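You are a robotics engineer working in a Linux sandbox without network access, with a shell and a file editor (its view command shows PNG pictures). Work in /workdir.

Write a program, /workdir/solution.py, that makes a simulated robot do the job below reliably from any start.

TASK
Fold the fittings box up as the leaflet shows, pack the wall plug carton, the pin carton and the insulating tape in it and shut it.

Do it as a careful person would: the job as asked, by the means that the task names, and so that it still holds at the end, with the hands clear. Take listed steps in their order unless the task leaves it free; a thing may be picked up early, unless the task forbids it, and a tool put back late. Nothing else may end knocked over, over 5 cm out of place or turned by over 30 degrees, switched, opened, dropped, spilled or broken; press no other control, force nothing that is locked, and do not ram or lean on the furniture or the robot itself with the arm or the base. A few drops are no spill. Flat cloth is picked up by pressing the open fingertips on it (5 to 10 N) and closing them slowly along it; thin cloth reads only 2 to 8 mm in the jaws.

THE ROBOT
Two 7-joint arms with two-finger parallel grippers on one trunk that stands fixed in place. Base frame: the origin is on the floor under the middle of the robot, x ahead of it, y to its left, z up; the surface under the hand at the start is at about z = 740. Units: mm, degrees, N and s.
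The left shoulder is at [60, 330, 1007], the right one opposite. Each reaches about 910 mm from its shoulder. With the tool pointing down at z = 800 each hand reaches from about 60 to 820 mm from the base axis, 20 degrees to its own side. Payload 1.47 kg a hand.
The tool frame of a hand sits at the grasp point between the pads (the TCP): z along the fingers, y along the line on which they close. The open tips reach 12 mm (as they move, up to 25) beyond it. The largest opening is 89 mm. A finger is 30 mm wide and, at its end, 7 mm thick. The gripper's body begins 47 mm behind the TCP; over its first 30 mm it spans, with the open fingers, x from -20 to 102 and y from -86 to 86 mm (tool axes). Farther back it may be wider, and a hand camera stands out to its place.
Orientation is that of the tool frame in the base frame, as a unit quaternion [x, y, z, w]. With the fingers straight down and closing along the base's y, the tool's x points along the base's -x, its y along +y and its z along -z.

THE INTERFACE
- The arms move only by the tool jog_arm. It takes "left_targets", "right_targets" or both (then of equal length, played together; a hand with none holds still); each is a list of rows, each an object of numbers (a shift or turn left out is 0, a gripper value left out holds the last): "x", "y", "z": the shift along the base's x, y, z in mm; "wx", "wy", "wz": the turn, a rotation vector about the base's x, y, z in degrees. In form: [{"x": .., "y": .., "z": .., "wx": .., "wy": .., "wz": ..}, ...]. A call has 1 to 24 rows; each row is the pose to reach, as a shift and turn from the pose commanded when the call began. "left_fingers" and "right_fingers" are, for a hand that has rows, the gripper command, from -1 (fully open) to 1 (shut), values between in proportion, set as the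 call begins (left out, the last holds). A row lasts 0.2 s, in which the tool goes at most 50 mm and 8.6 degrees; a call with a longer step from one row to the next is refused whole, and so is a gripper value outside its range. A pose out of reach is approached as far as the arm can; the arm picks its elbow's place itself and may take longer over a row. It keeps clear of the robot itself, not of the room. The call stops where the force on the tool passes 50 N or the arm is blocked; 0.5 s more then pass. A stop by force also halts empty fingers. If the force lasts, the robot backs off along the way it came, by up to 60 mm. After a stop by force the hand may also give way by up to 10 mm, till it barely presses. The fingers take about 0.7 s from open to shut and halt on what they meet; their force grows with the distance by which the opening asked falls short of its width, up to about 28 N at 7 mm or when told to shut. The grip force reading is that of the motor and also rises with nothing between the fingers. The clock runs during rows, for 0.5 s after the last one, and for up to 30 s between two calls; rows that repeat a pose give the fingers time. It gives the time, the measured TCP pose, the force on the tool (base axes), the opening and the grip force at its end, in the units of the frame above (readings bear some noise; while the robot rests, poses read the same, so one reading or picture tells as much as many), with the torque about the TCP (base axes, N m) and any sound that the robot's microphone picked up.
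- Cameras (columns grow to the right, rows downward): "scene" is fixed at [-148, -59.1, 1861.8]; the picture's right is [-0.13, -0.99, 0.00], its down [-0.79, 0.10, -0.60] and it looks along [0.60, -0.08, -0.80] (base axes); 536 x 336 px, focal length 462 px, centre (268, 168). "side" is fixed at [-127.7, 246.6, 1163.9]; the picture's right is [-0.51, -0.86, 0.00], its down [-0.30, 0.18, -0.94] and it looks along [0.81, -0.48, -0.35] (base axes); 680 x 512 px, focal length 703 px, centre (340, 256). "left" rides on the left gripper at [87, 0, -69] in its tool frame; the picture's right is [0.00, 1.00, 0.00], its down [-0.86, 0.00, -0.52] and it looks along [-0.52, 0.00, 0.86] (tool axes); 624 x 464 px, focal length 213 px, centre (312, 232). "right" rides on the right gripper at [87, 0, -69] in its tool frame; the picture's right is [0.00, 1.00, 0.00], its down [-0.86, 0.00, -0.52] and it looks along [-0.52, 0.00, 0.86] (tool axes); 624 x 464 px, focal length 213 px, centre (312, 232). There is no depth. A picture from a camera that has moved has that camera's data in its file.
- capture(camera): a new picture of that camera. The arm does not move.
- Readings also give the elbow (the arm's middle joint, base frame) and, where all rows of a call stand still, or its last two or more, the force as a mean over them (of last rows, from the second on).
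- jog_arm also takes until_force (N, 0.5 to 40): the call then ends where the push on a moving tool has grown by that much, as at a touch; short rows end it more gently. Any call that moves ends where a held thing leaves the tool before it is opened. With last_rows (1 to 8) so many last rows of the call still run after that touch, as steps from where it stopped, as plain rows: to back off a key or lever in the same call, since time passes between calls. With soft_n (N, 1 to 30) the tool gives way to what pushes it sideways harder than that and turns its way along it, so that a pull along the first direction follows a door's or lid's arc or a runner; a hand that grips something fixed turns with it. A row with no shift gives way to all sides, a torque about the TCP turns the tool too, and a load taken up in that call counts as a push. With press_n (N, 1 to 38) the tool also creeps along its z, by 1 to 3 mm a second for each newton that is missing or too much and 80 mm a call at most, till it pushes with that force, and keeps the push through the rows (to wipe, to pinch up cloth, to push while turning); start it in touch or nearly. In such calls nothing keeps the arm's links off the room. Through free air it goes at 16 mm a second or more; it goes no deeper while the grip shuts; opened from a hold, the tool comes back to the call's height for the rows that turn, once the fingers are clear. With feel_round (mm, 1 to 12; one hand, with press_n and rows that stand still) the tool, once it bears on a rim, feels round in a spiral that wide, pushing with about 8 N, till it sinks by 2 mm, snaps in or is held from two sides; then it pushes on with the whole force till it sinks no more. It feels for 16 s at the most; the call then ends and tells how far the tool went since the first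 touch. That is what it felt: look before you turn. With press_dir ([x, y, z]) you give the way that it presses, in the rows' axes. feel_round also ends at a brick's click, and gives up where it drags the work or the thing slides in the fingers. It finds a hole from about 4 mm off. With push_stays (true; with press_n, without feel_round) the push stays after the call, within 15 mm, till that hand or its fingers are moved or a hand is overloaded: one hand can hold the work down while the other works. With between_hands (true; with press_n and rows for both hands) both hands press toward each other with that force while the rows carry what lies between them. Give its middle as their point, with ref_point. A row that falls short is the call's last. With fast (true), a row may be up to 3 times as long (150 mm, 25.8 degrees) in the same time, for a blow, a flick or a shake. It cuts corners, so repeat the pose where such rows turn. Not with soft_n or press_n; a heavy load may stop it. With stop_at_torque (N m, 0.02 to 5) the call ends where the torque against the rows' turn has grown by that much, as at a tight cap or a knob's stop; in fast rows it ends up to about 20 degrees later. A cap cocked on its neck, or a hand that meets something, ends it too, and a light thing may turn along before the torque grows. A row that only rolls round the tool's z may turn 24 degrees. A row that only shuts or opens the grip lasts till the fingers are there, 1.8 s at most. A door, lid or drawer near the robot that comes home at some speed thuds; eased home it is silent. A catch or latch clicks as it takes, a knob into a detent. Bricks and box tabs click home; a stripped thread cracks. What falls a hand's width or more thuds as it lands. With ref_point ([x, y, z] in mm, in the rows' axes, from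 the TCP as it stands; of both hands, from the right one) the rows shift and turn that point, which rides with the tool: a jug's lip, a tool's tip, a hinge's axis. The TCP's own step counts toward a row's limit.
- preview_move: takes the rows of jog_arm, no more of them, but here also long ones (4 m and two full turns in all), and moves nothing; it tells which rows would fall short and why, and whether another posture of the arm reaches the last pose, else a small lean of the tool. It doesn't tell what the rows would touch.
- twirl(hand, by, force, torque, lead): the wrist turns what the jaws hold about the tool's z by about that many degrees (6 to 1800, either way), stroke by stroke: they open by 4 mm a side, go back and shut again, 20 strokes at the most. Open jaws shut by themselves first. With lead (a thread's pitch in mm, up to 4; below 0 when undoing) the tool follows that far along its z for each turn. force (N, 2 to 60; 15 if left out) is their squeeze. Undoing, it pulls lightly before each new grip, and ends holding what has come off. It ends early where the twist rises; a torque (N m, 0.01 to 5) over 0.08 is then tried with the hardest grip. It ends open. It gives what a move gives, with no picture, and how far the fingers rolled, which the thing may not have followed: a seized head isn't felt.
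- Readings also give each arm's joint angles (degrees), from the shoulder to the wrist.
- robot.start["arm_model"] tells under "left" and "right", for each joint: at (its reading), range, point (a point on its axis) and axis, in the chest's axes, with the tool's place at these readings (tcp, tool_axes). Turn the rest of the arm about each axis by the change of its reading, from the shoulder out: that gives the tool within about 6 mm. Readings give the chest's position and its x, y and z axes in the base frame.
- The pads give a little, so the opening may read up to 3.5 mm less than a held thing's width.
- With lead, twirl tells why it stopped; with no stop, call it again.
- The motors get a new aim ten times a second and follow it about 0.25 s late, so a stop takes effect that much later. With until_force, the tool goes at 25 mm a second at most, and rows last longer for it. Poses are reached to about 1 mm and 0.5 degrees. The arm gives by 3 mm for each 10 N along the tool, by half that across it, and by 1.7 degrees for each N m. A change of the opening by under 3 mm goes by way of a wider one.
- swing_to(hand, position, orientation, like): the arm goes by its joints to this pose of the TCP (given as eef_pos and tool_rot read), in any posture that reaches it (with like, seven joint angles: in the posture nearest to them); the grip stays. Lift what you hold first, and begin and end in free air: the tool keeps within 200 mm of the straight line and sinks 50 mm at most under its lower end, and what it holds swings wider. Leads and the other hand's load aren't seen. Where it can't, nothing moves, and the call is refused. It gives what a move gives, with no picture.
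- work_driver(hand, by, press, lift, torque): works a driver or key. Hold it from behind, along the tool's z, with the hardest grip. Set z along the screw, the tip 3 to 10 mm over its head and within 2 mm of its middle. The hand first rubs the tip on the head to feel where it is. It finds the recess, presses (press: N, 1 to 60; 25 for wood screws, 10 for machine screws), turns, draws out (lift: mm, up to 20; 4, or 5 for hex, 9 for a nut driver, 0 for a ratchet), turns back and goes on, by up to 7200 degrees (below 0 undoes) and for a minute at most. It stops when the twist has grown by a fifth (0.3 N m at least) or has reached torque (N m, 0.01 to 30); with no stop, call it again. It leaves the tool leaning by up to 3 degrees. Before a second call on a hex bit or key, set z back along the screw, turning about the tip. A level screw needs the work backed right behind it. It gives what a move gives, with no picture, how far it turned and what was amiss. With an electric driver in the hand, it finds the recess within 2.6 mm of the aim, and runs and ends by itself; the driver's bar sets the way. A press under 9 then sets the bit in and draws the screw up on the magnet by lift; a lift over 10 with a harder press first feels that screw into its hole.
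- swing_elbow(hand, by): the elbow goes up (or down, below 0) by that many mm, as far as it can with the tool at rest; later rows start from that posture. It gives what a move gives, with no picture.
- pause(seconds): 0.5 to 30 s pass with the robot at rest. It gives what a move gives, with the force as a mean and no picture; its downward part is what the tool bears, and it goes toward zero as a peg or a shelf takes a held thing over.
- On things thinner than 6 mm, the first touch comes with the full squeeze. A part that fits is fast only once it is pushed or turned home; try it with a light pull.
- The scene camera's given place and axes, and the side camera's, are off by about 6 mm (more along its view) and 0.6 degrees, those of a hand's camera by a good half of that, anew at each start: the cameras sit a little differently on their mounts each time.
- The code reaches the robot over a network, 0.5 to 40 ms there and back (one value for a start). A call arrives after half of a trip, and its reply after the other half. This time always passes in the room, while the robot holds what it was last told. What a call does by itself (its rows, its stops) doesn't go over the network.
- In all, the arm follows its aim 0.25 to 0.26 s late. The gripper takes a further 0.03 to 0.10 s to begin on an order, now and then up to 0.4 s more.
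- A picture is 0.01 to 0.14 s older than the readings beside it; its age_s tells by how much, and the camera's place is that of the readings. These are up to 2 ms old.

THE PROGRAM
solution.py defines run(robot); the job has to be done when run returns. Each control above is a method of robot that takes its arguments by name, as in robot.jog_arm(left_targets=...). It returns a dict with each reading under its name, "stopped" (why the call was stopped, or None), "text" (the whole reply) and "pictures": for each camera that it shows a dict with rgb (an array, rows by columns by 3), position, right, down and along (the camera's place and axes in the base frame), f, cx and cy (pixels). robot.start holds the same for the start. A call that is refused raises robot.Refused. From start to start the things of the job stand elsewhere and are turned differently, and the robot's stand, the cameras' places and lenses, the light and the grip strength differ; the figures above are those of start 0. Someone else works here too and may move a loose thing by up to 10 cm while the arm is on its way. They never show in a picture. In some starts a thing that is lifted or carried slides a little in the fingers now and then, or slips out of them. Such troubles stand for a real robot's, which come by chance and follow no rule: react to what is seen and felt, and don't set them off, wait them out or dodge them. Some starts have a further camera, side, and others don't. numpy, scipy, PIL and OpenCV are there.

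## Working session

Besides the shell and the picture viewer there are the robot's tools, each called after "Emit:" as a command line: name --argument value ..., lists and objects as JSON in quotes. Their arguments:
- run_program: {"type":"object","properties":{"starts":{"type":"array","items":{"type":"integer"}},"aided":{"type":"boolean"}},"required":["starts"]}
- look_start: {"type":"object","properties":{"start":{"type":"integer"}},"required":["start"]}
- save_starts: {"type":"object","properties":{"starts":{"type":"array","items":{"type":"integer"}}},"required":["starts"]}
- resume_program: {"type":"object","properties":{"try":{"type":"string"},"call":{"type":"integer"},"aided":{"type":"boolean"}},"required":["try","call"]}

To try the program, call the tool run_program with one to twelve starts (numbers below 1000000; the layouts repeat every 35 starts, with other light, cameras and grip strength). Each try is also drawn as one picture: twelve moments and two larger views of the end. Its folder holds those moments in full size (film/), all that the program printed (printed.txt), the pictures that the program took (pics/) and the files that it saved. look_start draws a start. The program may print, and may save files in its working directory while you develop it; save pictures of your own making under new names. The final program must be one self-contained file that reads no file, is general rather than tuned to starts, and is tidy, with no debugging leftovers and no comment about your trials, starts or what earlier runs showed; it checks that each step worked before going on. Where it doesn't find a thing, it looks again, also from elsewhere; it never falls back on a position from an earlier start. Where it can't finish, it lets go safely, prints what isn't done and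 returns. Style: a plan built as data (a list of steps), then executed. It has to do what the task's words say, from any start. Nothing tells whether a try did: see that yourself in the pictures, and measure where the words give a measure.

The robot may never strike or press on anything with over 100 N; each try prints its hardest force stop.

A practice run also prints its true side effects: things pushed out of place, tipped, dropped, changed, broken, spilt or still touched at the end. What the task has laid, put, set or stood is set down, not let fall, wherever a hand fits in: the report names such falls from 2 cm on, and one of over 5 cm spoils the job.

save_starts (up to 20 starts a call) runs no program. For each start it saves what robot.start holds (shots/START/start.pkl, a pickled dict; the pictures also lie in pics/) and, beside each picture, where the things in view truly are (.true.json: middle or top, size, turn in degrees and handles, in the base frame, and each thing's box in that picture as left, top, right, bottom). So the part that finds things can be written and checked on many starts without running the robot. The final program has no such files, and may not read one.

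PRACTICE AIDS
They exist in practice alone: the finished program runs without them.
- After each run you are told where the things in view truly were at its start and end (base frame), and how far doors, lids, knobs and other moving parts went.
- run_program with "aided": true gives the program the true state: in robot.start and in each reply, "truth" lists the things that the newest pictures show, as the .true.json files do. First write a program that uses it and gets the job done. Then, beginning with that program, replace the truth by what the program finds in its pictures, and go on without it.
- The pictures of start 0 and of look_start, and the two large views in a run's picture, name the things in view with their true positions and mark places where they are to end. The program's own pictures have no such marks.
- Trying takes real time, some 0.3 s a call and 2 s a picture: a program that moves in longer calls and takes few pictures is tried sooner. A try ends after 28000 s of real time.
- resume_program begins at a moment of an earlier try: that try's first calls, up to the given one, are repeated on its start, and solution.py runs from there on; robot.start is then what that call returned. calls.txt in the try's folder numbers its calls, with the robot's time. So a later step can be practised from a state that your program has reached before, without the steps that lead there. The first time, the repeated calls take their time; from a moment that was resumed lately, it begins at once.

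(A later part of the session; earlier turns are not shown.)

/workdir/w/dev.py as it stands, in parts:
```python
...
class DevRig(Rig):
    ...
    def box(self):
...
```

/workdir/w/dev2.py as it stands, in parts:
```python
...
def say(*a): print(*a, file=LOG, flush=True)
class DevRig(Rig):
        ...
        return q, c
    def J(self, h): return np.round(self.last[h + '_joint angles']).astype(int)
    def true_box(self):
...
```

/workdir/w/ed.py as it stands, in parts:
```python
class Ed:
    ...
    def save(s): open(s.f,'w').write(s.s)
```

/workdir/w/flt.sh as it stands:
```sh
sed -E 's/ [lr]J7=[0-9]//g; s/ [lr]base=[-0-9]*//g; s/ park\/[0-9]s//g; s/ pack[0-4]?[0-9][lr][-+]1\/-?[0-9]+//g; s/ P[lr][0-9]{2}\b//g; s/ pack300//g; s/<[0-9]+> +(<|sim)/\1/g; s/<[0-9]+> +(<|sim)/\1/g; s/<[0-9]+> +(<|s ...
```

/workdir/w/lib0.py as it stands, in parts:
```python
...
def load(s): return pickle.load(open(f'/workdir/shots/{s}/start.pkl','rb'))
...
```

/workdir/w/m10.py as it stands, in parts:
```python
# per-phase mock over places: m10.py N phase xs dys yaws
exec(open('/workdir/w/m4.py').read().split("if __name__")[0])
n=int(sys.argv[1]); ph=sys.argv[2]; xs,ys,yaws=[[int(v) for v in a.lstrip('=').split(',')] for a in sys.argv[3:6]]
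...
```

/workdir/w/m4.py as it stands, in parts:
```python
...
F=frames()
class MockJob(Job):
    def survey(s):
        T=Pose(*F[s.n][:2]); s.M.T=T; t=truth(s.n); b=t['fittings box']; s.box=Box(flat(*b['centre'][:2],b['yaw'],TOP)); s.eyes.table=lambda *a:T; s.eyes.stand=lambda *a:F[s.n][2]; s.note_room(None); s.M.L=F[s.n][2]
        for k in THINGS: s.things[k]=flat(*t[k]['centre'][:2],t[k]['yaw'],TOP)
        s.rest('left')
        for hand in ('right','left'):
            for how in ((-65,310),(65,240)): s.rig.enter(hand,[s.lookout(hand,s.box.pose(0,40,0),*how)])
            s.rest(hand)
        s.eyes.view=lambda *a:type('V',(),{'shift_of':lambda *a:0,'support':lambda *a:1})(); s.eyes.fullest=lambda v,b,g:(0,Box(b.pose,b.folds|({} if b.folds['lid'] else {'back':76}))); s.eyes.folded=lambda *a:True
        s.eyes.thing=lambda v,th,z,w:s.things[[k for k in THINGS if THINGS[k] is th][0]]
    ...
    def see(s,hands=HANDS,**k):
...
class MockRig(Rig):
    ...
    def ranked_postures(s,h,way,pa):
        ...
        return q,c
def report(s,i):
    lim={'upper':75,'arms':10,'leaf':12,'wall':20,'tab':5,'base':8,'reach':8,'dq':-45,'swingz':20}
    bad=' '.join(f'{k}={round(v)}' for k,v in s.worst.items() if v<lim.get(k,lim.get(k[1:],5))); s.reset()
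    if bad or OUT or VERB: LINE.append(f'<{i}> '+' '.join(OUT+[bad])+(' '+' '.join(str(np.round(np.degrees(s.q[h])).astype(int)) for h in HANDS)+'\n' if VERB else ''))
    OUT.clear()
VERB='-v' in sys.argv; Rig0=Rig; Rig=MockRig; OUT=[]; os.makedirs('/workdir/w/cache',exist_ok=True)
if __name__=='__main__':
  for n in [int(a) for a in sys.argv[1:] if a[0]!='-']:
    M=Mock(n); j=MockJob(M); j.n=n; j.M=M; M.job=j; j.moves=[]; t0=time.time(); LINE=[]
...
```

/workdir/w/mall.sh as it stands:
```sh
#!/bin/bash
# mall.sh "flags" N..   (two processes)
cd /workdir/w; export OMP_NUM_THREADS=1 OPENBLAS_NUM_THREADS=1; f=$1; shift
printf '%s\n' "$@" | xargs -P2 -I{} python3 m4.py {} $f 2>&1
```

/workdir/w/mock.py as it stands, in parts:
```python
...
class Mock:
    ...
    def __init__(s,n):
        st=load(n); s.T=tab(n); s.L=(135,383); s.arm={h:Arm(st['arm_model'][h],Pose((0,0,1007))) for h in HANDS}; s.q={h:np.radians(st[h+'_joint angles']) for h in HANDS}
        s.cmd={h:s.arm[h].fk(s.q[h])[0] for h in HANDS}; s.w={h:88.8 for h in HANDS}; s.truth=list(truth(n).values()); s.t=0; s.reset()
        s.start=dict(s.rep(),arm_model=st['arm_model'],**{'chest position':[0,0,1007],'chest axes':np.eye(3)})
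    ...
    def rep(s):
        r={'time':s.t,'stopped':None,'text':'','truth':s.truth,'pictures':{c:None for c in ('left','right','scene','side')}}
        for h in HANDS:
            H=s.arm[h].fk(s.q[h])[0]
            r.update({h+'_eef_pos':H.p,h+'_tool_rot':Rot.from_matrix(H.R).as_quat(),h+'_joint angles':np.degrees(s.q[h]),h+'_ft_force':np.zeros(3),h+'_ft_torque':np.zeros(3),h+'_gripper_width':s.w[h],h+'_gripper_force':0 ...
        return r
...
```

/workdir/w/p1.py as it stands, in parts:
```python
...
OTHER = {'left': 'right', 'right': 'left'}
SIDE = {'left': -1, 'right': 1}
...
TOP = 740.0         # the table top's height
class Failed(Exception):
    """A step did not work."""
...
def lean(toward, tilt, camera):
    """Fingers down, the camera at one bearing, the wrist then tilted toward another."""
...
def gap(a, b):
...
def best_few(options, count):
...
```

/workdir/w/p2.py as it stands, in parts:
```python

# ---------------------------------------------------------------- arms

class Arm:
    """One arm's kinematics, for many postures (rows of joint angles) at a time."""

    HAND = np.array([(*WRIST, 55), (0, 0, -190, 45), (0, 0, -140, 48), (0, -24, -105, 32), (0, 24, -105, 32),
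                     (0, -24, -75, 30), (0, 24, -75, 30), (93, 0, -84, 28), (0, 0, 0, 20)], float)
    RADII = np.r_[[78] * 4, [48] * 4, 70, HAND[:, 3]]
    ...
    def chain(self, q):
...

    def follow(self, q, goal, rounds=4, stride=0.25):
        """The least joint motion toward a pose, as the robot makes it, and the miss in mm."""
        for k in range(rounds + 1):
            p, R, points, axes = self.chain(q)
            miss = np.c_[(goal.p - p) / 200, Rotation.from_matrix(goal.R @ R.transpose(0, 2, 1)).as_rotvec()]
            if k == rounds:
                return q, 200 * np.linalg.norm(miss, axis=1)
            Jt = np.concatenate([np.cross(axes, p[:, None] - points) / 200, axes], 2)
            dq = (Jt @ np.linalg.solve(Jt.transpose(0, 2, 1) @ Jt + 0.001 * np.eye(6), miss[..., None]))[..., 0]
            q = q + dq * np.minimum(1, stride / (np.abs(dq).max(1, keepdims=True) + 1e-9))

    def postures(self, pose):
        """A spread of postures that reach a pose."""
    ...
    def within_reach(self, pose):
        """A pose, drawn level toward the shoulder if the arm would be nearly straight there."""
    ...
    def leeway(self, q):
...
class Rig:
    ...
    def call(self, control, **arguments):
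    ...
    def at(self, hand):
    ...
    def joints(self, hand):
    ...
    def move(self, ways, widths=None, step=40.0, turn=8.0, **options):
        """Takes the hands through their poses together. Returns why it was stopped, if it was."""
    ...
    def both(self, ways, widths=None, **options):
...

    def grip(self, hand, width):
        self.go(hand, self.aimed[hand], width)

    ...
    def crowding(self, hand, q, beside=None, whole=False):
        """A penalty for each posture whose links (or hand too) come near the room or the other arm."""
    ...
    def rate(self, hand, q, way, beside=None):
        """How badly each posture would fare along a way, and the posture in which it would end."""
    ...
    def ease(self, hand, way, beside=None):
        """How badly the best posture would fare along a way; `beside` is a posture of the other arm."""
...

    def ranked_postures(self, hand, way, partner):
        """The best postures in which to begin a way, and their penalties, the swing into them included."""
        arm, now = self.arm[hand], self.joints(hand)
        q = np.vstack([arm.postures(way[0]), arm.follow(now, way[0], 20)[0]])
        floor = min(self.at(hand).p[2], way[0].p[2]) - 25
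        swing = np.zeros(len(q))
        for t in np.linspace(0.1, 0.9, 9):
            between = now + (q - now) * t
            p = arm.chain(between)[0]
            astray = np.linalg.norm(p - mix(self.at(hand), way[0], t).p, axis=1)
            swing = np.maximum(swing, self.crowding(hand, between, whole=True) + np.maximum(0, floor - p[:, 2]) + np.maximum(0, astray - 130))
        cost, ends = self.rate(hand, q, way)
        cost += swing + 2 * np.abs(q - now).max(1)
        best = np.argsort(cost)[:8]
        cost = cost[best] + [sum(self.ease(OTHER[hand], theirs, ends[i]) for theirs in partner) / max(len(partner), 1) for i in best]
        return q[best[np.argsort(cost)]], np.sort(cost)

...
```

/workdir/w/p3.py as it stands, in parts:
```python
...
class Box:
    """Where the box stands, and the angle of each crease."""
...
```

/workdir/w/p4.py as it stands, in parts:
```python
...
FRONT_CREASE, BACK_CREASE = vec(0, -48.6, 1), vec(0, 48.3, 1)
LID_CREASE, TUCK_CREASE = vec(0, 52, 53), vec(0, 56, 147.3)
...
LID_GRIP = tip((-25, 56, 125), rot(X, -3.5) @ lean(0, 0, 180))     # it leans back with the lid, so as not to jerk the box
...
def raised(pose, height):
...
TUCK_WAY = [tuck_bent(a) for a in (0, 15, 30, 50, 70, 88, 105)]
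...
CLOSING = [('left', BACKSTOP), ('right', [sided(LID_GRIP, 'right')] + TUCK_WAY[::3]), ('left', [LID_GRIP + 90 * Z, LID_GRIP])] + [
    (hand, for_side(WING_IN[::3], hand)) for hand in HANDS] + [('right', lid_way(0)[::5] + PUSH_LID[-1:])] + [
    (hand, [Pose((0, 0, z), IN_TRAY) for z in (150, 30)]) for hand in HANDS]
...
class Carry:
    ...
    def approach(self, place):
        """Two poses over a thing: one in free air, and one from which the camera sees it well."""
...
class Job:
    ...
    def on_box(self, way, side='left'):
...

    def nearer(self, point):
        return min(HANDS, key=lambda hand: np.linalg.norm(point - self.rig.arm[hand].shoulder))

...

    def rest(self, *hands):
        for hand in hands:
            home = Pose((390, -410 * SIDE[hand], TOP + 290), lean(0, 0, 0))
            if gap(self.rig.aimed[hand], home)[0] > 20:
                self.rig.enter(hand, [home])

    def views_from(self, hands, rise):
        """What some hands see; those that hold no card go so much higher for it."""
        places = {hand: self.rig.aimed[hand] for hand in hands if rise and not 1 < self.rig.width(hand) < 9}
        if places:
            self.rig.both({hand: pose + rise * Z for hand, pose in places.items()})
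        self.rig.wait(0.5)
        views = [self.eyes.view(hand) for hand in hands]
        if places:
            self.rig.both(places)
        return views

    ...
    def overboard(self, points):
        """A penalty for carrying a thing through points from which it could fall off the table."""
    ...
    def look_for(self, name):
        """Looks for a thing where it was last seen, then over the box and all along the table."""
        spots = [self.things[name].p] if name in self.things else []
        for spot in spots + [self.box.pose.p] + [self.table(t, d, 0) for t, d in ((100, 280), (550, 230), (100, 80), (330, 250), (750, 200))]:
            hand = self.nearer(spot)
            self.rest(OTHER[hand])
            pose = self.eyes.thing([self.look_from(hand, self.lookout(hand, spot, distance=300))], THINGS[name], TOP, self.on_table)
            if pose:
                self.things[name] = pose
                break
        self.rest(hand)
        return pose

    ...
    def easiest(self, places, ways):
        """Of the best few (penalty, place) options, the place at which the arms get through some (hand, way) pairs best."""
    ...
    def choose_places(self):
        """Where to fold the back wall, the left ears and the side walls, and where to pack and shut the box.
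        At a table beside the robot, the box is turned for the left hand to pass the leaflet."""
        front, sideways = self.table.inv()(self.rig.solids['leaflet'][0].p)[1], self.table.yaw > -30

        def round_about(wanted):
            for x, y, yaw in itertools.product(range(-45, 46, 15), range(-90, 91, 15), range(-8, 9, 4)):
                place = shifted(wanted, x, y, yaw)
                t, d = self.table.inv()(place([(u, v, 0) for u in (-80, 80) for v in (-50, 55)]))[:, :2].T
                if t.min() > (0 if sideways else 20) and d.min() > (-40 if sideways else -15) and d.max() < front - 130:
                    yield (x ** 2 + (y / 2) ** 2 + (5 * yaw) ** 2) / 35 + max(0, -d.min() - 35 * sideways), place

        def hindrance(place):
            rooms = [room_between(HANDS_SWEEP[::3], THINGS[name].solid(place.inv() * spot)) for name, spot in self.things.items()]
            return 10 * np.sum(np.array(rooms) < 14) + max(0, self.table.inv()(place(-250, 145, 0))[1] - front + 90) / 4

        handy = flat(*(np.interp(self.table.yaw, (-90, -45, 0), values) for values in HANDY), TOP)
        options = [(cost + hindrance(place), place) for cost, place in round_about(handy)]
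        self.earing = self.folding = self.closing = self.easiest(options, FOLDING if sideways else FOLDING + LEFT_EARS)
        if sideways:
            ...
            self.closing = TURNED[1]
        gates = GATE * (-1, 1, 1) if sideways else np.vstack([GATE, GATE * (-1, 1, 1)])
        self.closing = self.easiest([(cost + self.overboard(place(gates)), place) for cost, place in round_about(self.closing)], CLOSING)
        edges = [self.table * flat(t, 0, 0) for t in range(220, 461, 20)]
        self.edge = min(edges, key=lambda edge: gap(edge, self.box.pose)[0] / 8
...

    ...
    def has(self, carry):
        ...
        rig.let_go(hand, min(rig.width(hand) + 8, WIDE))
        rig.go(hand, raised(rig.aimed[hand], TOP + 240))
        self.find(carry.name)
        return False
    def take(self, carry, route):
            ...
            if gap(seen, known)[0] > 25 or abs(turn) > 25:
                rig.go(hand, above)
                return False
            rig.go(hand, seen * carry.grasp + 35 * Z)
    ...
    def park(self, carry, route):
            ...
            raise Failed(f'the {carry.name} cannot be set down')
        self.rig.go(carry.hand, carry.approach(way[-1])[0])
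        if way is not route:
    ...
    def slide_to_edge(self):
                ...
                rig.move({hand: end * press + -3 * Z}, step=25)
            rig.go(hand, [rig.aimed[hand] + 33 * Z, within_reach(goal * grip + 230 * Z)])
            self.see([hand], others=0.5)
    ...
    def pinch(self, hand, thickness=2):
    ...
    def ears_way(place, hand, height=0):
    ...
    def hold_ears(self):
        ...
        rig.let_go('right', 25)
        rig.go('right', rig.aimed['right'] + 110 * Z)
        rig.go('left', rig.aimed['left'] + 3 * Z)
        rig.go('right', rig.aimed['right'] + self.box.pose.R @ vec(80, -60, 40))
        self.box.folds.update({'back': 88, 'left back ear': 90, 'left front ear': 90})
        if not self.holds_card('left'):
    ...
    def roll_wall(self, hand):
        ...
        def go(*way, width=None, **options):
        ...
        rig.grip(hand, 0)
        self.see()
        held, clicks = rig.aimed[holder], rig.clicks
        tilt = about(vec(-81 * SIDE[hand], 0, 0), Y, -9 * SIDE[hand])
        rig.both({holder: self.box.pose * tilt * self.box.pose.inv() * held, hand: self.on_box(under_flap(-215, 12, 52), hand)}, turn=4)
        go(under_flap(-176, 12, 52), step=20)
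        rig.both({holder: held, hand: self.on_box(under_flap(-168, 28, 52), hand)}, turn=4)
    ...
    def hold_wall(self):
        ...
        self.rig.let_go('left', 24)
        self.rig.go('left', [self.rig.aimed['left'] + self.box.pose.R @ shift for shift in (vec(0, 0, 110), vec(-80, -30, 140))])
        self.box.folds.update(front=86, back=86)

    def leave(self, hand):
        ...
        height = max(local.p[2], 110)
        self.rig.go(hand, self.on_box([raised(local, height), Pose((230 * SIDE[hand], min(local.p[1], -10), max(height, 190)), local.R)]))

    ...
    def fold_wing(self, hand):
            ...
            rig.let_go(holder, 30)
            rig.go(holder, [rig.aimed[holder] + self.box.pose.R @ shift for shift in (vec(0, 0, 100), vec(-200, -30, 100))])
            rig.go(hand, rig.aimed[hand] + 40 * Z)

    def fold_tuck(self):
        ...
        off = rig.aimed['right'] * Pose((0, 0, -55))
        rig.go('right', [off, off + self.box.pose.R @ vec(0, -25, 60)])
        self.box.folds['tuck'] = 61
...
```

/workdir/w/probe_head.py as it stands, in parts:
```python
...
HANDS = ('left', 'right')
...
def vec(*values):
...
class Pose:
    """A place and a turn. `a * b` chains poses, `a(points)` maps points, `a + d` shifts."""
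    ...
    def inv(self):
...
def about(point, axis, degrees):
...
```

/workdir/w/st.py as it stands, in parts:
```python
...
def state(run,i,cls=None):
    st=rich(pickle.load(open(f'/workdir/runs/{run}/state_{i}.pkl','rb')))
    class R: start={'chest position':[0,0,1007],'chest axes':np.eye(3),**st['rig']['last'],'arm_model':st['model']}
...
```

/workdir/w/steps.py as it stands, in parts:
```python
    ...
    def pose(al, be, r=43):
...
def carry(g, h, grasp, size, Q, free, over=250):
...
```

```bash
cd /workdir/w; cat off.py lay.py | head -40; cat > t34.py <<'E'
exec(open("/workdir/w/m4.py").read().split("if __na"+"me__=='__main__':\n  for n")[0])
def rich(v):
    if isinstance(v, tuple) and v and isinstance(v[0], str): return Pose(*v[1:]) if v[0] == '#pose' else Box(rich(v[1]), v[2])
    if isinstance(v, dict): return {k: rich(x) for k, x in v.items()}
    if isinstance(v, (tuple, list)): return type(v)(map(rich, v))
    return v
def at_state(run,i,n):
    st=rich(pickle.load(open(f'/workdir/runs/{run}/state_{i}.pkl','rb'))); M=Mock(n); j=MockJob(M); j.n=n; j.M=M; M.job=j; j.moves=[]; j.step=''
    F_=F[n]; M.T=Pose(*F_[:2]); M.L=F_[2]
    vars(j).update(st['job']); j.rig.solids=st['rig']['solids']; j.rig.card=st['rig']['card']; j.rig.aimed=st['rig']['aimed']
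    for h in HANDS: M.q[h]=np.radians(st['rig']['last'][h+'_joint angles']); M.cmd[h]=j.rig.aimed[h]; M.w[h]=st['rig']['last'][h+'_gripper_width']
    j.rig.last=M.rep()
    j.eyes.view=lambda *a:type('V',(),{'shift_of':lambda *a:0,'support':lambda *a:1})(); j.eyes.folded=lambda *a:True; j.eyes.fullest=lambda v,b,g:(0,b)
    return j,M
D=lambda q:np.round(np.degrees(q)).astype(int)
if __name__=='__main__':
  for run in ('079_start3023','079_start3058'):
    j,M=at_state(run,19,13); rig=j.rig
    print(run,j.box.pose.p,j.box.pose.yaw,D(M.q['left']),D(M.q['right']))
    for name,way in (('all',j.on_box([LID_GRIP+110*Z,LID_GRIP],'right')+j.on_box(TUCK_WAY[::3])),('low',j.on_box([LID_GRIP],'right')+j.on_box(TUCK_WAY[::3])),('lid',j.on_box([LID_GRIP+110*Z,LID_GRIP],'right')),('tuck',j.on_box([TUCK_WAY[0]*Pose((0,0,-80))]+TUCK_WAY[::3]))):
        q=rig.arm['right'].postures(way[0]); c,e=rig.rate('right',q,way); o=np.argsort(c)[:3]
        print(name,[(round(c[i]),D(q[i]).tolist(),D(e[i]).tolist()) for i in o],np.round(Rig0.ranked_postures(rig,'right',way,())[1][:3]))
E
python3 t34.py
```

```text
for _f in ('p1','p2','model','dev'): exec(open(f'/workdir/w/{_f}.py').read())
A=vec
from scipy.spatial import cKDTree
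from functools import lru_cache
import pickle
def boxpts(x0,x1,y0,y1,z0,z1,d=4):
    g=np.stack(np.meshgrid(*[np.linspace(a,b,max(2,int(abs(b-a)/d)+2)) for a,b in ((x0,x1),(y0,y1),(z0,z1))],indexing='ij'),-1)
    m=np.zeros(g.shape[:3],bool); m[[0,-1]]=True; m[:,[0,-1]]=True; m[:,:,[0,-1]]=True
    return g[m]
@lru_cache(None)
def hand(w):
    f=w/88.8; dz=np.interp(w,[0,44.5,88.8],[0,-1.3,-12.3]); h=w/2
    ey,ez=np.interp(w,[0,44.5,88.8],[50,70,86]),np.interp(w,[0,44.5,88.8],[-36,-50,-68])
    fin=np.vstack([boxpts(-15,15,h,h+7,-16+dz,24.3+dz,2),boxpts(-13,13,h+7,h+12,-16+dz,16+dz,3)])
    link=[boxpts(-15,15,h+2,h+16,-28+dz,-16+dz)]
    for a,b in (((h+16,-22+dz),(ey,ez)),((ey,ez),(52,-80))):
        for t in np.linspace(0,1,12):
            y,z=np.array(a)*(1-t)+np.array(b)*t; link.append(boxpts(-15,15,y-6,y,z-3,z,5))
    link=np.vstack(link); M=A(1,-1,1)
    body=[boxpts(-25,25,-52,52,-50,-48)]
    for z in np.arange(-52,-150,-5.):
        x=np.interp(-z,[48,150],[25,37]); b=boxpts(-x,x,-52,52,z,z+.01,5); body.append(b[(abs(b[:,0])>x-.1)|(abs(b[:,1])>51.9)])
    a=np.linspace(0,6.28,40)
    for z in np.arange(-150,-260,-6.): body.append(np.c_[40*np.cos(a),40*np.sin(a),a*0+z])
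    cam=np.vstack([boxpts(73,113,-18,18,-104,-64),boxpts(30,80,-6,6,-135,-95)])
    return dict(fin=np.vstack([fin,fin*M]),link=np.vstack([link,link*M]),body=np.vstack(body),cam=cam)
@lru_cache(None)
def panel(name):
    o=np.array(PANELS[name][3],float); lo,hi=o.min(0),o.max(0)
    g=np.stack(np.meshgrid(np.arange(lo[0],hi[0],2.),np.arange(lo[1],hi[1],2.)),-1).reshape(-1,2)
    g=g[[cv2.pointPolygonTest(o.astype('f4'),tuple(map(float,p)),False)>=0 for p in g]]
    e=np.vstack([np.linspace(a,b,int(np.linalg.norm(b-a))+2) for a,b in zip(o,np.roll(o,-1,0))])
    g=np.vstack([g,e]); return cKDTree(np.c_[g,np.ones(len(g))])
def clear(H,w,folds,lim=12):
    out={}; P=panel_poses(folds)
    for part,pts in hand(round(w)).items():
        q=H(pts)
        if q[:,2].min()<lim: out[part+'/table']=round(q[:,2].min())
        for n,p in P.items():
            d=panel(n).query(p.inv()(q),distance_upper_bound=lim+1)[0].min()-1
079_start3023 [388.7 205.3 740. ] -112.6154876935347 [  73   46 -104  112   41   86   25] [ 102  -63  -63  158 -101   22   53]
all [(51, [11, 55, 81, 67, -51, 95, -170], [40, 51, 37, 119, -146, 107, -133]), (192, [49, 30, 3, 71, 2, 80, 164], [143, 126, -81, 120, 23, 5, 182]), (196, [46, 30, 8, 71, 0, 80, 166], [143, 125, -81, 120, 19, 5, 185])] [310. 315. 329.]
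low [(30, [5, 70, 87, 80, -66, 89, -163], [34, 55, 43, 119, -151, 110, -137]), (31, [5, 67, 84, 80, -63, 87, -164], [35, 53, 41, 119, -149, 109, -136]), (32, [5, 65, 81, 80, -60, 85, -165], [37, 52, 40, 119, -148, 108, -134])] [267. 289. 298.]
lid [(25, [57, 30, -8, 70, 7, 81, 161], [57, 33, -8, 84, 8, 64, 160]), (25, [52, 30, 0, 71, 3, 80, 164], [52, 33, 0, 84, 4, 64, 163]), (27, [49, 30, 3, 71, 2, 80, 164], [49, 33, 3, 84, 2, 64, 164])] [143. 143. 145.]
tuck [(16, [-33, 41, 89, 123, -64, 27, -155], [46, 47, 30, 118, -140, 104, -129]), (16, [-33, 35, 86, 124, -56, 22, -159], [51, 46, 25, 118, -137, 101, -126]), (17, [-33, 47, 91, 122, -70, 32, -152], [43, 49, 33, 118, -143, 105, -131])] [192. 207. 209.]
079_start3058 [391.5 204.2 740. ] -111.92705046009468 [ 45  -5 -52 116  -6  70  63] [ -1 -55  45 159 104  46 -89]
all [(42, [11, 63, 92, 66, -62, 101, -168], [32, 55, 44, 120, -153, 110, -138]), (201, [46, 31, 7, 70, 0, 81, 165], [143, 126, -81, 120, 23, 4, 182]), (223, [49, 31, 4, 70, 2, 81, 164], [143, 127, -80, 120, 27, 4, 179])] [185. 252. 275.]
low [(31, [5, 70, 87, 79, -67, 90, -164], [32, 55, 44, 120, -153, 110, -137]), (34, [6, 65, 81, 80, -60, 85, -166], [36, 52, 40, 119, -149, 108, -134]), (39, [6, 61, 76, 80, -55, 82, -168], [39, 50, 37, 119, -146, 106, -132])] [ 91. 101. 112.]
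lid [(3, [68, 33, -26, 69, 17, 82, 155], [70, 36, -25, 83, 19, 66, 153]), (4, [65, 32, -21, 70, 14, 82, 157], [66, 35, -20, 83, 16, 66, 155]), (4, [73, 34, -34, 69, 22, 83, 153], [75, 38, -33, 83, 24, 68, 150])] [17. 18. 20.]
tuck [(16, [-33, 48, 91, 122, -70, 32, -154], [42, 49, 34, 119, -144, 105, -130]), (17, [-33, 37, 86, 124, -56, 23, -161], [50, 45, 26, 118, -139, 101, -126]), (17, [-32, 52, 92, 122, -74, 35, -152], [41, 49, 35, 119, -145, 105, -131])] [138. 154. 184.]
```

```bash
cd /workdir/w; cp p2.py p2_078.py; cp p4.py p4_078.py; cat ed.py; python3 - <<'E'
from ed import Ed
e=Ed('p2.py')
s=open('p2.py').read()
i=s.index("    def ranked_postures(")
s=s[:i]+'''    def swing_penalty(self, hand, start, end):
        """A penalty for each swing from a posture to another."""
        arm = self.arm[hand]
        first, last = arm.chain(start)[0], arm.chain(end)[0]
        floor, worst = np.minimum(first[:, 2], last[:, 2]) - 25, 0
        for t in np.linspace(0.1, 0.9, 13):
            between = start + (end - start) * t
            p = arm.chain(between)[0]
            astray = np.linalg.norm(p - first - (last - first) * t, axis=1)
            worst = np.maximum(worst, self.crowding(hand, between, whole=True) + np.maximum(0, floor - p[:, 2]) + np.maximum(0, astray - 130))
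        return worst + 2 * np.abs(end - start).max(1)

    def entries(self, hand, way, partner):
        """The best (penalty, postures) options for swinging to the start of a way, directly or by a stop in free air."""
        arm, now = self.arm[hand], self.joints(hand)
        q = np.vstack([arm.postures(way[0]), arm.follow(now, way[0], 20)[0]])
        stops = np.vstack([arm.postures(pose) for pose in (HOME[hand], self.at(hand) + 130 * Z, way[0] + 130 * Z)])
        stops = stops[(stops[:, 5] > -0.4) & (arm.leeway(stops) > 15)]
        detours = DETOUR + self.swing_penalty(hand, now, stops)
        near = np.argsort(detours)[:40]
        stops, detours = np.vstack([now, stops[near]]), np.r_[0, detours[near]]
        swings = detours[:, None] + self.swing_penalty(hand, stops.repeat(len(q), 0), np.tile(q, (len(stops), 1))).reshape(len(stops), -1)
        costs, ends = self.rate(hand, q, way)
        costs += swings.min(0)
        options = []
        for i in np.argsort(costs)[:8]:
            stop = swings[:, i].argmin()
            hindrance = sum(self.ease(OTHER[hand], theirs, ends[i]) for theirs in partner) / max(len(partner), 1)
            options.append((costs[i] + hindrance, [stops[stop], q[i]] if stop else [q[i]]))
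        return best_few(options, 8)

    def swing(self, hand, pose, q):
        stopped = self.call('swing_to', hand=hand, position=pose.p.tolist(), like=np.degrees(q).tolist(),
                            orientation=Rotation.from_matrix(pose.R).as_quat().tolist())['stopped']
        self.aimed[hand] = self.at(hand) if stopped else pose
        if stopped:
            raise Failed(stopped)

    def enter(self, hand, way, partner=()):
        """Swings the arm through free air to the first pose of a way, in a posture that suits all of it
        and leaves room for the ways that the other arm is to go next."""
        options = self.entries(hand, way, partner)
        for cost, (*stops, q) in options:
            if cost > min(options[0][0] + 60, 400):
                break
            try:
                for stop in stops:
                    self.swing(hand, self.arm[hand].pose(stop), stop)
                return self.swing(hand, way[0], q)
            except self.robot.Refused:
                continue
        raise Failed(f'the {hand} arm finds no way to its work')

    def rest(self, *hands):
        for hand in hands:
            if gap(self.aimed[hand], HOME[hand])[0] > 20:
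                self.enter(hand, [HOME[hand]])
'''
s=s.replace('''# ---------------------------------------------------------------- arms

''','''# ---------------------------------------------------------------- arms

HOME = {hand: Pose((390, -410 * SIDE[hand], TOP + 290), lean(0, 0, 0)) for hand in HANDS}
DETOUR = 20         # the penalty for one more swing


''')
s=s.replace('''    def follow(self, q, goal''','''    def pose(self, q):
        p, R = self.chain(q[None])[:2]
        return Pose(p[0], R[0])

    def follow(self, q, goal''')
s=s.replace('''    def grip(self, hand, width):''','''    def retreat(self, hand, way):
        """A move off into free air, which may end a little short."""
        stopped = self.move({hand: way})
        if stopped and ('fell short' not in stopped or gap(self.aimed[hand], way[-1])[0] > 35):
            raise Failed(stopped)

    def grip(self, hand, width):''')
open('p2.py','w').write(s)
s=open('p4.py').read()
a=s.index("    def rest(self, *hands):"); b=s.index("    def views_from(")
s=s[:a]+s[b:]
import re
s=s.replace('self.rest(','self.rig.rest(')
open('p4.py','w').write(s)
E
grep -n "rest(" p4.py; tail -3 p1.py | cat -A | tail -3; head -3 p2.py | cat -A
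```

```text
class Ed:
    def __init__(s,f): s.f='/workdir/w/'+f; s.s=open(s.f).read()
    def rep(s,a,b):
        assert a in s.s, a
        s.s=s.s.replace(a,b); return s
    def cut(s,a,b,new):
        i=s.s.index(a); j=s.s.index(b,i); s.s=s.s[:i]+new+s.s[j:]; return s
    def save(s): open(s.f,'w').write(s.s)
285:            self.rig.rest(OTHER[hand])
290:        self.rig.rest(hand)
311:        self.rig.rest('left')
316:                self.rig.rest(hand)
332:        self.rig.rest(*HANDS)
469:        self.rig.rest(OTHER[hand])
568:        self.rig.rest(OTHER[hand])
608:            self.rig.rest('right')
814:            self.rig.rest(*HANDS)
902:        self.rig.rest(*HANDS)
    """The least gap between some balls (middle and radius) and a block (pose, low corner, high corner)."""$
    pose, low, high = solid$
    return (box_distance(pose.inv()(balls[:, :3]), low, high) - balls[:, 3]).min()$
$
# ---------------------------------------------------------------- arms$
$
```

```bash
cd /workdir/w; python3 - <<'E'
from ed import Ed
e=Ed('p2.py')
e.rep("def retreat(self, hand, way):","def retreat(self, hand, *way):").save()
e=Ed('p4.py')
e.rep("""        self.rig.rest(OTHER[hand])
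        rig.enter(hand, carry.whole_way""","""        rig.rest(OTHER[hand])
        rig.enter(hand, carry.whole_way""")
e.rep("""        self.rig.rest(OTHER[hand])
        grips =""","""        rig.rest(OTHER[hand])
        grips =""")
e.rep("""            self.rig.rest('right')
            rig.enter('left', [self.lookout""","""            rig.rest('right')
            rig.enter('left', [self.lookout""")
e.rep("""        if places:
            self.rig.both({hand: pose + rise * Z for hand, pose in places.items()})
""","""        for hand, pose in places.items():
            self.rig.retreat(hand, pose + rise * Z)
""")
e.rep("rig.go(hand, raised(rig.aimed[hand], TOP + 240))","rig.retreat(hand, raised(rig.aimed[hand], TOP + 240))")
e.rep("                rig.go(hand, above)\n","                rig.retreat(hand, above)\n")
e.rep("self.rig.go(carry.hand, carry.approach(way[-1])[0])","self.rig.retreat(carry.hand, carry.approach(way[-1])[0])")
e.rep("rig.go(hand, [rig.aimed[hand] + 33 * Z, within_reach(goal * grip + 230 * Z)])","rig.retreat(hand, rig.aimed[hand] + 33 * Z, within_reach(goal * grip + 230 * Z))")
e.rep("""        rig.go('right', rig.aimed['right'] + 110 * Z)
        rig.go('left', rig.aimed['left'] + 3 * Z)
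        rig.go('right', rig.aimed['right'] + self.box.pose.R @ vec(80, -60, 40))
""","""        rig.retreat('right', rig.aimed['right'] + 60 * Z)
        rig.go('left', rig.aimed['left'] + 3 * Z)
        rig.retreat('right', rig.aimed['right'] + self.box.pose.R @ vec(80, -60, 90))
""")
e.rep("""        self.rig.go('left', [self.rig.aimed['left'] + self.box.pose.R @ shift for shift in (vec(0, 0, 110), vec(-80, -30, 140))])
""","""        self.draw_off('left', (0, 0, 110), (-80, -30, 140))
""")
e.rep("""            rig.go(holder, [rig.aimed[holder] + self.box.pose.R @ shift for shift in (vec(0, 0, 100), vec(-200, -30, 100))])
            rig.go(hand, rig.aimed[hand] + 40 * Z)
""","""            self.draw_off(holder, (0, 0, 100), (-200, -30, 100))
            self.draw_off(hand, (0, 0, 40))
""")
e.rep("""        rig.retreat('right', rig.aimed['right'] + 60 * Z)
        rig.go('left', rig.aimed['left'] + 3 * Z)
        rig.retreat('right', rig.aimed['right'] + self.box.pose.R @ vec(80, -60, 90))
""","""        self.draw_off('right', (0, 0, 60))
        rig.go('left', rig.aimed['left'] + 3 * Z)
        self.draw_off('right', (80, -60, 90))
""")
e.rep("""    def nearer(self, point):""","""    def draw_off(self, hand, *shifts):
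        \"\"\"Takes a hand away by some shifts, each from where it is now and in the box's axes.\"\"\"
        self.rig.retreat(hand, *(self.rig.aimed[hand] + self.box.pose.R @ shift for shift in shifts))

    def nearer(self, point):""")
e.rep("self.rig.go(hand, self.on_box([raised(local, height), Pose((230 * SIDE[hand], min(local.p[1], -10), max(height, 190)), local.R)]))",
      "self.rig.retreat(hand, *self.on_box([raised(local, height), Pose((230 * SIDE[hand], min(local.p[1], -10), max(height, 190)), local.R)]))")
e.rep("rig.go('right', [off, off + self.box.pose.R @ vec(0, -25, 60)])","rig.retreat('right', off, off + self.box.pose.R @ vec(0, -25, 60))")
e.rep("""        self.see()
        rig.go(holder, self.on_box(LID_GRIP + 90 * Z, holder))
        rig.go(holder, self.on_box(LID_GRIP, holder), step=25)
        self.pinch(holder)
""","""        folds = self.see(lid=10)
        grip = about(LID_CREASE, X, min(folds['back'] + folds['lid'] - 87, 0)) * LID_GRIP     # the lid may lean farther back
        rig.go(holder, self.on_box(grip * Pose((0, 0, -90)), holder))
        rig.go(holder, self.on_box(grip, holder), step=25)
        self.pinch(holder)
        rig.go(holder, self.on_box(LID_GRIP, holder), step=3)
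""")
e.rep("""        self.closing = self.easiest([(cost + self.overboard(place(gates)), place) for cost, place in round_about(self.closing)], CLOSING)
""","""        self.closing = self.easiest([(cost + self.overboard(place(gates)) + 3 * self.overboard([place(FRONT_CREASE)]), place)
                                     for cost, place in round_about(self.closing)], CLOSING)
""")
e.save()
s=open('m4.py').read()
s=s.replace("s.rest(","s.rig.rest(")
a=s.index("    def ranked_postures"); b=s.index("def report")
s=s[:a]+"""    def entries(s,h,way,pa):
        o=super().entries(h,way,pa); c,q=o[0]
        if c>75 or len(q)>1: OUT.append(('P' if len(q)==1 else 'V')+f'{h[0]}{round(c)}'+(str(np.round(np.degrees(q)).astype(int).tolist()) if VERB else ''))
        return o
"""+s[b:]
open('m4.py','w').write(s)
s=open('dev2.py').read()
a=s.index("    def ranked_postures"); b=s.index("    def J(self")
s=s[:a]+"""    def entries(self, hand, way, pa):
        o = super().entries(hand, way, pa); c, q = o[0]
        if c > 70 or len(q) > 1: say('   posture', hand, np.round(np.degrees(q)).astype(int).tolist(), 'cost', round(c))
        return o
"""+s[b:]
open('dev2.py','w').write(s)
E
head -12 lay.py; time ./mall.sh "-n" 3 20 13 2 0 1 4 5 | sh flt.sh
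```

```text
# top views of layouts in table axes
import sys,time,pickle,os
exec(open('/workdir/w/mock.py').read())
for _f in ('p3','p4'): exec(open(f'/workdir/w/{_f}.py').read())
def frames():
    if os.path.exists('/workdir/w/frames.pkl'): return pickle.load(open('/workdir/w/frames.pkl','rb'))
    F={}
    for n in range(35):
        M=Mock(n); j=Job(M); st=load(n); V=[j.eyes.view(h,st['pictures'][h]) for h in HANDS]; j.box=Box(j.eyes.blank(V).pose); j.note_room(V)
        l=j.table.inv()(j.rig.solids['leaflet'][0].p)[:2]+10; F[n]=(j.table.p,j.table.R,l if l[0]<180 else vec(150,400))
    pickle.dump(F,open('/workdir/w/frames.pkl','wb')); return F
S=.36
#3 E 535,25,-91 W 535,25,-91 C 550,-5,-87 e360 [54, 24, 161] <4> park/11s [ins l0 w52 167,145>105,125] <5> Pr164 <9> Vl80 SWl38@1.0/dq102 <10> Pr139 SWr4@0.2/dq243 <11> Vr71 <15> [wal l25 w70 109,294>185,205] <16> pack146r+1/24 park/10s [pin r25 w36 631,238>645,85] <18> SWl38@0.7/dq282 <19> SWr31@0.9/dq231 sim 421 cpu 78
#20 E 535,25,-91 W 535,25,-91 C 550,-20,-87 e220 [53, 18, 165] <2> [wal l55 w44 133,292>485,185] park/74s [ins l25 w52 52,183>65,245] <5> Pr168 <9> Vl80 SWl37@0.9/dq98 <10> Pr110 SWr-8@0.3/dq248 <18> SWl35@0.7/dq276 <19> SWr31@0.9/dq230 sim 408 cpu 128
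#13 E 362,205,-130 W 430,225,-62 C 388,205,-112 e300 [93, 64, 20] <2> park/11s [wal l0 w44 69,146>65,385] <4> park/16s [ins l25 w52 47,235>385,305] <9> Vl139 SWl38@0.0/dq136 SWl21@0.9/dq97 <13> Pl137 <14> Vr42 <16> park/10s [pin l55 w60 609,335>485,265] pack54l-1/43 lreach=5 <18> Vr39 <19> Vr150 SWr26@0.9/dq164 <20> Vl52 <21> upper=67 sim 446 cpu 85
#2 E 535,25,-91 W 535,25,-91 C 550,-5,-87 e280 [49, 24, 161] <4> [ins l25 w52 69,195>45,225] <5> Pr165 <9> Vl80 SWl36@0.9/dq97 <10> Pr127 SWr-6@0.2/dq245 <11> Vr70 <15> [wal l42 w70 133,312>125,105] <16> park/12s [pin r25 w36 585,317>605,205] <18> SWl35@0.7/dq284 <19> SWr31@0.9/dq231 sim 421 cpu 77
#0 E 457,-110,-74 W 457,-110,-74 C 442,-95,-74 e440 [14, 24, 9] <2> [pin r55 w60 606,245>265,285] <4> [wal l0 w44 96,297>65,385] [ins l0 w52 149,203>45,465] <18> SWl36@0.7/dq277 <19> SWr29@0.9/dq233 sim 421 cpu 70
#1 E 473,-78,-74 W 473,-78,-74 C 488,-78,-74 e360 [21, 12, 10] <4> park/13s [ins l0 w52 115,277>85,345] park/11s [wal l0 w44 96,162>185,285] <9> Pl104 <15> edge16 <16> [pin r66 w36 581,254>505,105] edge22 edge22 <17> edge16 <18> SWl35@0.8/dq270 <19> SWr29@0.8/dq226 sim 417 cpu 71
#4 E 472,-95,-74 W 472,-95,-74 C 472,-65,-74 e360 [20, 15, 11] <4> [wal l0 w44 88,300>65,385] [ins l0 w52 81,200>185,325] <16> [pin r55 w60 572,352>505,165] Vr34 <19> SWr29@0.8/dq228 sim 423 cpu 58
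#5 E 472,-80,-74 W 472,-80,-74 C 472,-50,-74 e340 [21, 14, 12] <2> [pin r42 w36 498,268>525,125] [ins l0 w52 100,155>85,365] <4> park/10s [wal l0 w44 86,271>205,305] <18> SWl34@0.7/dq277 <19> SWr29@0.8/dq229 sim 421 cpu 65
real	5m42.815s
user	10m22.055s
sys	0m7.467s
```

```bash
cd /workdir/w; cat > t35.py <<'E'
exec(open("/workdir/w/t34.py").read().split("if __na"+"me__=='__main__':\n  for run")[0])
j,M=at_state('079_start3013',10,3); rig=j.rig; hand='right'; arm=rig.arm[hand]
way=j.ears_way(j.box.pose,hand,40)
def parts(q0,q1):
    out=[]
    for t in np.linspace(0,1,11):
        b=q0+(q1-q0)*t; p=arm.chain(b[None])[0][0]; out.append(f"{j.box.pose.inv()(p).round().astype(int).tolist()}c{rig.crowding(hand,b[None],whole=True)[0]:.0f}")
    return ' '.join(out)
def show():
    now=rig.joints(hand); print('now',D(now), j.box.pose.inv()(rig.at(hand).p))
    for c,qs in Rig0.entries(rig,hand,way,())[:3]:
        print(round(c),[D(q).tolist() for q in qs], round(rig.rate(hand,qs[-1][None],way)[0][0]))
        for a,b in zip([now[0]]+qs,qs): print('    ',parts(a,b))
    for pose in (HOME[hand], rig.at(hand)+130*Z, way[0]+130*Z):
        st=arm.postures(pose); st=st[(st[:,5]>-0.4)&(arm.leeway(st)>15)]; c=rig.swing_penalty(hand,now,st); i=c.argmin(); print('stop',round(c[i]),D(st[i]),parts(now[0],st[i]))
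show()
rig.go(hand,rig.aimed[hand]+j.box.pose.R@vec(110,-30,0)); show()
E
python3 t35.py
```

```text
now [[  69   26  -61  104 -139  -65  -97]] [ 129.8 -107.4  199.3]
136 [[-43, 18, 41, 120, 47, 58, 149]] 4
     [130, -107, 199]c0 [78, -40, 195]c0 [64, 41, 211]c51 [94, 119, 228]c0 [159, 177, 230]c0 [238, 201, 212]c0 [303, 188, 176]c1 [334, 148, 138]c34 [325, 96, 114]c0 [283, 50, 121]c0 [229, 20, 166]c0
140 [[-36, 17, 34, 120, 49, 59, 147]] 3
     [130, -107, 199]c0 [78, -38, 198]c0 [64, 44, 217]c38 [96, 123, 236]c0 [163, 181, 240]c0 [243, 203, 222]c0 [309, 189, 185]c0 [340, 147, 144]c23 [330, 94, 118]c0 [286, 48, 123]c0 [229, 20, 166]c0
141 [[-34, 16, 32, 120, 50, 60, 147]] 3
     [130, -107, 199]c0 [78, -38, 199]c0 [64, 45, 219]c34 [96, 124, 239]c0 [164, 182, 243]c0 [245, 204, 224]c0 [311, 189, 187]c0 [342, 147, 146]c20 [331, 94, 119]c0 [286, 48, 123]c0 [229, 20, 166]c0
stop 177 [ 16 -30 -23 132 -12  76  -2] [130, -107, 199]c0 [101, -39, 222]c0 [105, 34, 266]c0 [145, 97, 316]c0 [215, 139, 356]c0 [301, 151, 377]c0 [382, 131, 375]c0 [443, 84, 356]c0 [472, 19, 328]c0 [468, -56, 303]c0 [436, -134, 290]c0
stop 148 [ 64 -20 -33 119   2  69 122] [130, -107, 199]c0 [65, -55, 227]c0 [23, -1, 278]c22 [14, 50, 335]c2 [33, 89, 382]c0 [70, 113, 408]c0 [111, 116, 409]c0 [143, 95, 389]c0 [156, 48, 359]c0 [150, -21, 335]c0 [130, -107, 329]c0
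stop 164 [-55   7  52 112  47  74 160] [130, -107, 199]c0 [79, -28, 206]c0 [71, 64, 240]c3 [113, 147, 277]c0 [192, 203, 299]c0 [277, 220, 295]c0 [341, 201, 272]c0 [363, 158, 244]c0 [343, 106, 231]c0 [291, 59, 246]c0 [229, 20, 296]c0
now [[  70   11  -69  118 -151  -61 -104]] [ 241.  -138.9  203.6]
116 [[-49, 20, 49, 121, 44, 56, 151]] 4
     [241, -139, 204]c0 [181, -67, 203]c0 [156, 12, 217]c0 [170, 86, 231]c0 [216, 142, 232]c0 [278, 167, 214]c0 [330, 160, 178]c0 [353, 126, 137]c5 [338, 81, 110]c0 [289, 42, 116]c0 [229, 20, 166]c0
121 [[-43, 18, 41, 120, 47, 58, 149]] 4
     [241, -139, 204]c0 [181, -66, 205]c0 [157, 16, 223]c0 [173, 91, 240]c0 [222, 146, 244]c0 [286, 170, 226]c0 [339, 161, 189]c0 [361, 126, 147]c1 [343, 80, 117]c0 [292, 41, 120]c0 [229, 20, 166]c0
126 [[-36, 17, 34, 120, 49, 59, 147]] 3
     [241, -139, 204]c0 [181, -64, 208]c0 [157, 19, 228]c0 [176, 95, 248]c0 [228, 150, 253]c0 [293, 172, 236]c0 [347, 161, 198]c0 [368, 125, 154]c0 [348, 78, 122]c0 [294, 39, 122]c0 [229, 20, 166]c0
stop 153 [ 16 -30 -23 132 -12  76  -2] [241, -139, 204]c0 [204, -69, 218]c0 [197, 4, 255]c0 [226, 66, 299]c0 [282, 106, 337]c0 [353, 118, 358]c0 [421, 101, 359]c0 [469, 60, 344]c0 [488, 1, 320]c0 [475, -65, 299]c0 [436, -134, 290]c0
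stop 151 [ 63 -40 -38 128 -11  77 122] [241, -139, 204]c0 [180, -75, 227]c0 [145, -13, 274]c0 [140, 41, 328]c0 [163, 79, 374]c0 [202, 98, 398]c0 [242, 95, 398]c0 [269, 67, 380]c0 [276, 18, 354]c0 [264, -53, 335]c0 [241, -139, 334]c0
stop 148 [-55   7  52 112  47  74 160] [241, -139, 204]c0 [183, -53, 215]c0 [166, 38, 250]c0 [195, 117, 288]c0 [257, 169, 310]c0 [327, 186, 308]c0 [379, 170, 282]c0 [392, 133, 249]c0 [361, 89, 229]c0 [300, 50, 242]c0 [229, 20, 296]c0
```

```bash
cd /workdir/w; python3 - <<'E'
from ed import Ed
Ed('p4.py').rep("self.draw_off('right', (80, -60, 90))","self.draw_off('right', (60, -50, 70), (220, -80, 90))").save()
Ed('p2.py').rep("""            worst = np.maximum(worst, self.crowding(hand, between, whole=True) + np.maximum(0, floor - p[:, 2]) + np.maximum(0, astray - 130))
""","""            worst = np.maximum(worst, 2 * self.crowding(hand, between, whole=True) + np.maximum(0, floor - p[:, 2]) + np.maximum(0, astray - 130))
""").save()
E
time ./mall.sh "" 3 13 21 1 4 9 | sh flt.sh
```

```text
#3 E 535,25,-91 W 535,25,-91 C 550,-5,-87 e360 [54, 24, 161] <4> park/10s [ins l0 w52 167,145>105,125] <5> Pr164 <9> Vl80 SWl38@1.0/dq102 <10> Pr125 <11> Vr70 <15> [wal l25 w70 109,294>185,205] <16> pack146r+1/24 [pin r25 w36 631,238>645,85] <18> SWl38@0.7/dq282 <19> SWr31@0.9/dq231 sim 422 cpu 52
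#13 E 362,205,-130 W 430,225,-62 C 388,205,-112 e300 [93, 64, 20] <2> park/11s [wal l0 w44 69,146>65,385] <4> park/16s [ins l25 w52 47,235>385,305] <9> Vl180 SWl38@0.0/dq136 SWl21@0.9/dq97 <13> Pl137 <14> Vr42 <16> [pin l55 w60 609,335>485,265] pack54l-1/43 lreach=5 <18> Vr39 <19> Vr182 SWr26@0.9/dq164 <20> Vl52 <21> upper=67 sim 447 cpu 65
#21 E 535,25,-91 W 535,25,-91 C 535,-5,-87 e300 [53, 25, 163] <2> [ins l25 w52 126,159>45,225] <5> Pr166 <9> Vl80 SWl36@1.0/dq112 <10> Pr118 <11> Vr70 <15> pack95l-1/-41 [wal l25 w70 111,267>125,125] <16> park/20s [pin r25 w60 608,254>565,205] <19> SWr32@0.9/dq235 sim 430 cpu 63
#1 E 473,-78,-74 W 473,-78,-74 C 488,-78,-74 e360 [21, 12, 10] <4> park/12s [ins l0 w52 115,277>85,345] park/11s [wal l0 w44 96,162>185,285] <9> Vl109 <13> Pl130 lJ1=2 <15> edge16 <16> [pin r66 w36 581,254>505,105] edge22 edge22 <17> edge16 <18> SWl35@0.8/dq270 <19> SWr29@0.8/dq226 sim 420 cpu 61
#4 E 472,-95,-74 W 472,-95,-74 C 472,-65,-74 e360 [20, 15, 11] <4> [wal l0 w44 88,300>65,385] [ins l0 w52 81,200>185,325] <9> Pl109 <16> [pin r55 w60 572,352>505,165] Vr34 <19> SWr29@0.8/dq228 sim 424 cpu 50
#9 E 472,-95,-70 W 472,-95,-70 C 472,-65,-70 e320 [18, 16, 10] <13> SWl21@0.2/dq86 <16> park/11s [pin r55 w60 624,195>525,85] <17> edge-0 <19> SWr28@0.8/dq225 sim 391 cpu 39
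real	2m46.157s
user	5m24.724s
sys	0m4.553s
```

```bash
cd /workdir/w; cat vw.py | head -30
```

```text
# offline access to the views of a dev run:  vw.py RUNDIR [n,n]
import sys,glob,pickle,os
exec(open('/workdir/w/t1.py').read().split("if __name__")[0])
def views(run):
    d=(glob.glob(f'/workdir/runs/{run}')+glob.glob(f'/workdir/runs/{run}_*'))[0]; fs=sorted(glob.glob(d+'/view_*.pkl')); out=[]
    import json
    pics=[(f,json.load(open(f))) for f in sorted(glob.glob(d+'/pics/*t.json'))]
    for f in fs:
        s=pickle.load(open(f,'rb')); s['n']=int(f.split('view_')[1][:3])
        m=[p for p,j in pics if p.endswith(s['hand']+'.json') and np.linalg.norm(np.array(j['position'])-s['pic']['position'])<.3]
        k=sum(1 for o in out if o['hand']==s['hand'] and np.linalg.norm(o['pic']['position']-s['pic']['position'])<.3)
        if m: s['file']=m[min(k,len(m)-1)][:-4]+'png'; out.append(s)
    return out
def mkview(s):
    s['rgb']=cv2.imread(s['file'])[...,::-1].copy(); return View(s['hand'],dict(s['pic'],rgb=s['rgb']),s['bulk'],s['offsets'],s['tints'])
def mkbox(s): return s['box'] and Box(Pose(*s['box'][:2]),s['box'][2])
def sheet(ims,w=520):
    ims=[cv2.resize(i,(w,w*464//624),interpolation=cv2.INTER_AREA) for i in ims]; n=2 if len(ims) in(2,4) else min(3,len(ims))
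    while len(ims)%n: ims.append(ims[0]*0)
    cv2.imwrite('/workdir/w/a.png',np.vstack([np.hstack(ims[i:i+n]) for i in range(0,len(ims),n)])[...,::-1])
if __name__=='__main__':
    V=views(sys.argv[1])
    if len(sys.argv)<3: print(*[f"{s['n']}{s['hand'][0]}" for s in V]); sys.exit()
    ims=[]
    for s in V:
        if str(s['n']) in sys.argv[2].split(','):
            v=mkview(s); th=[(t,v.thing(t,TOP,lambda p:True)[1]) for t in THINGS.values()]
            im=draw(v,s['rgb'],mkbox(s),th); cv2.putText(im,f"{s['n']}{s['hand'][0]}",(5,20),0,.7,(255,255,0),2); ims.append(im)
    sheet(ims)
```

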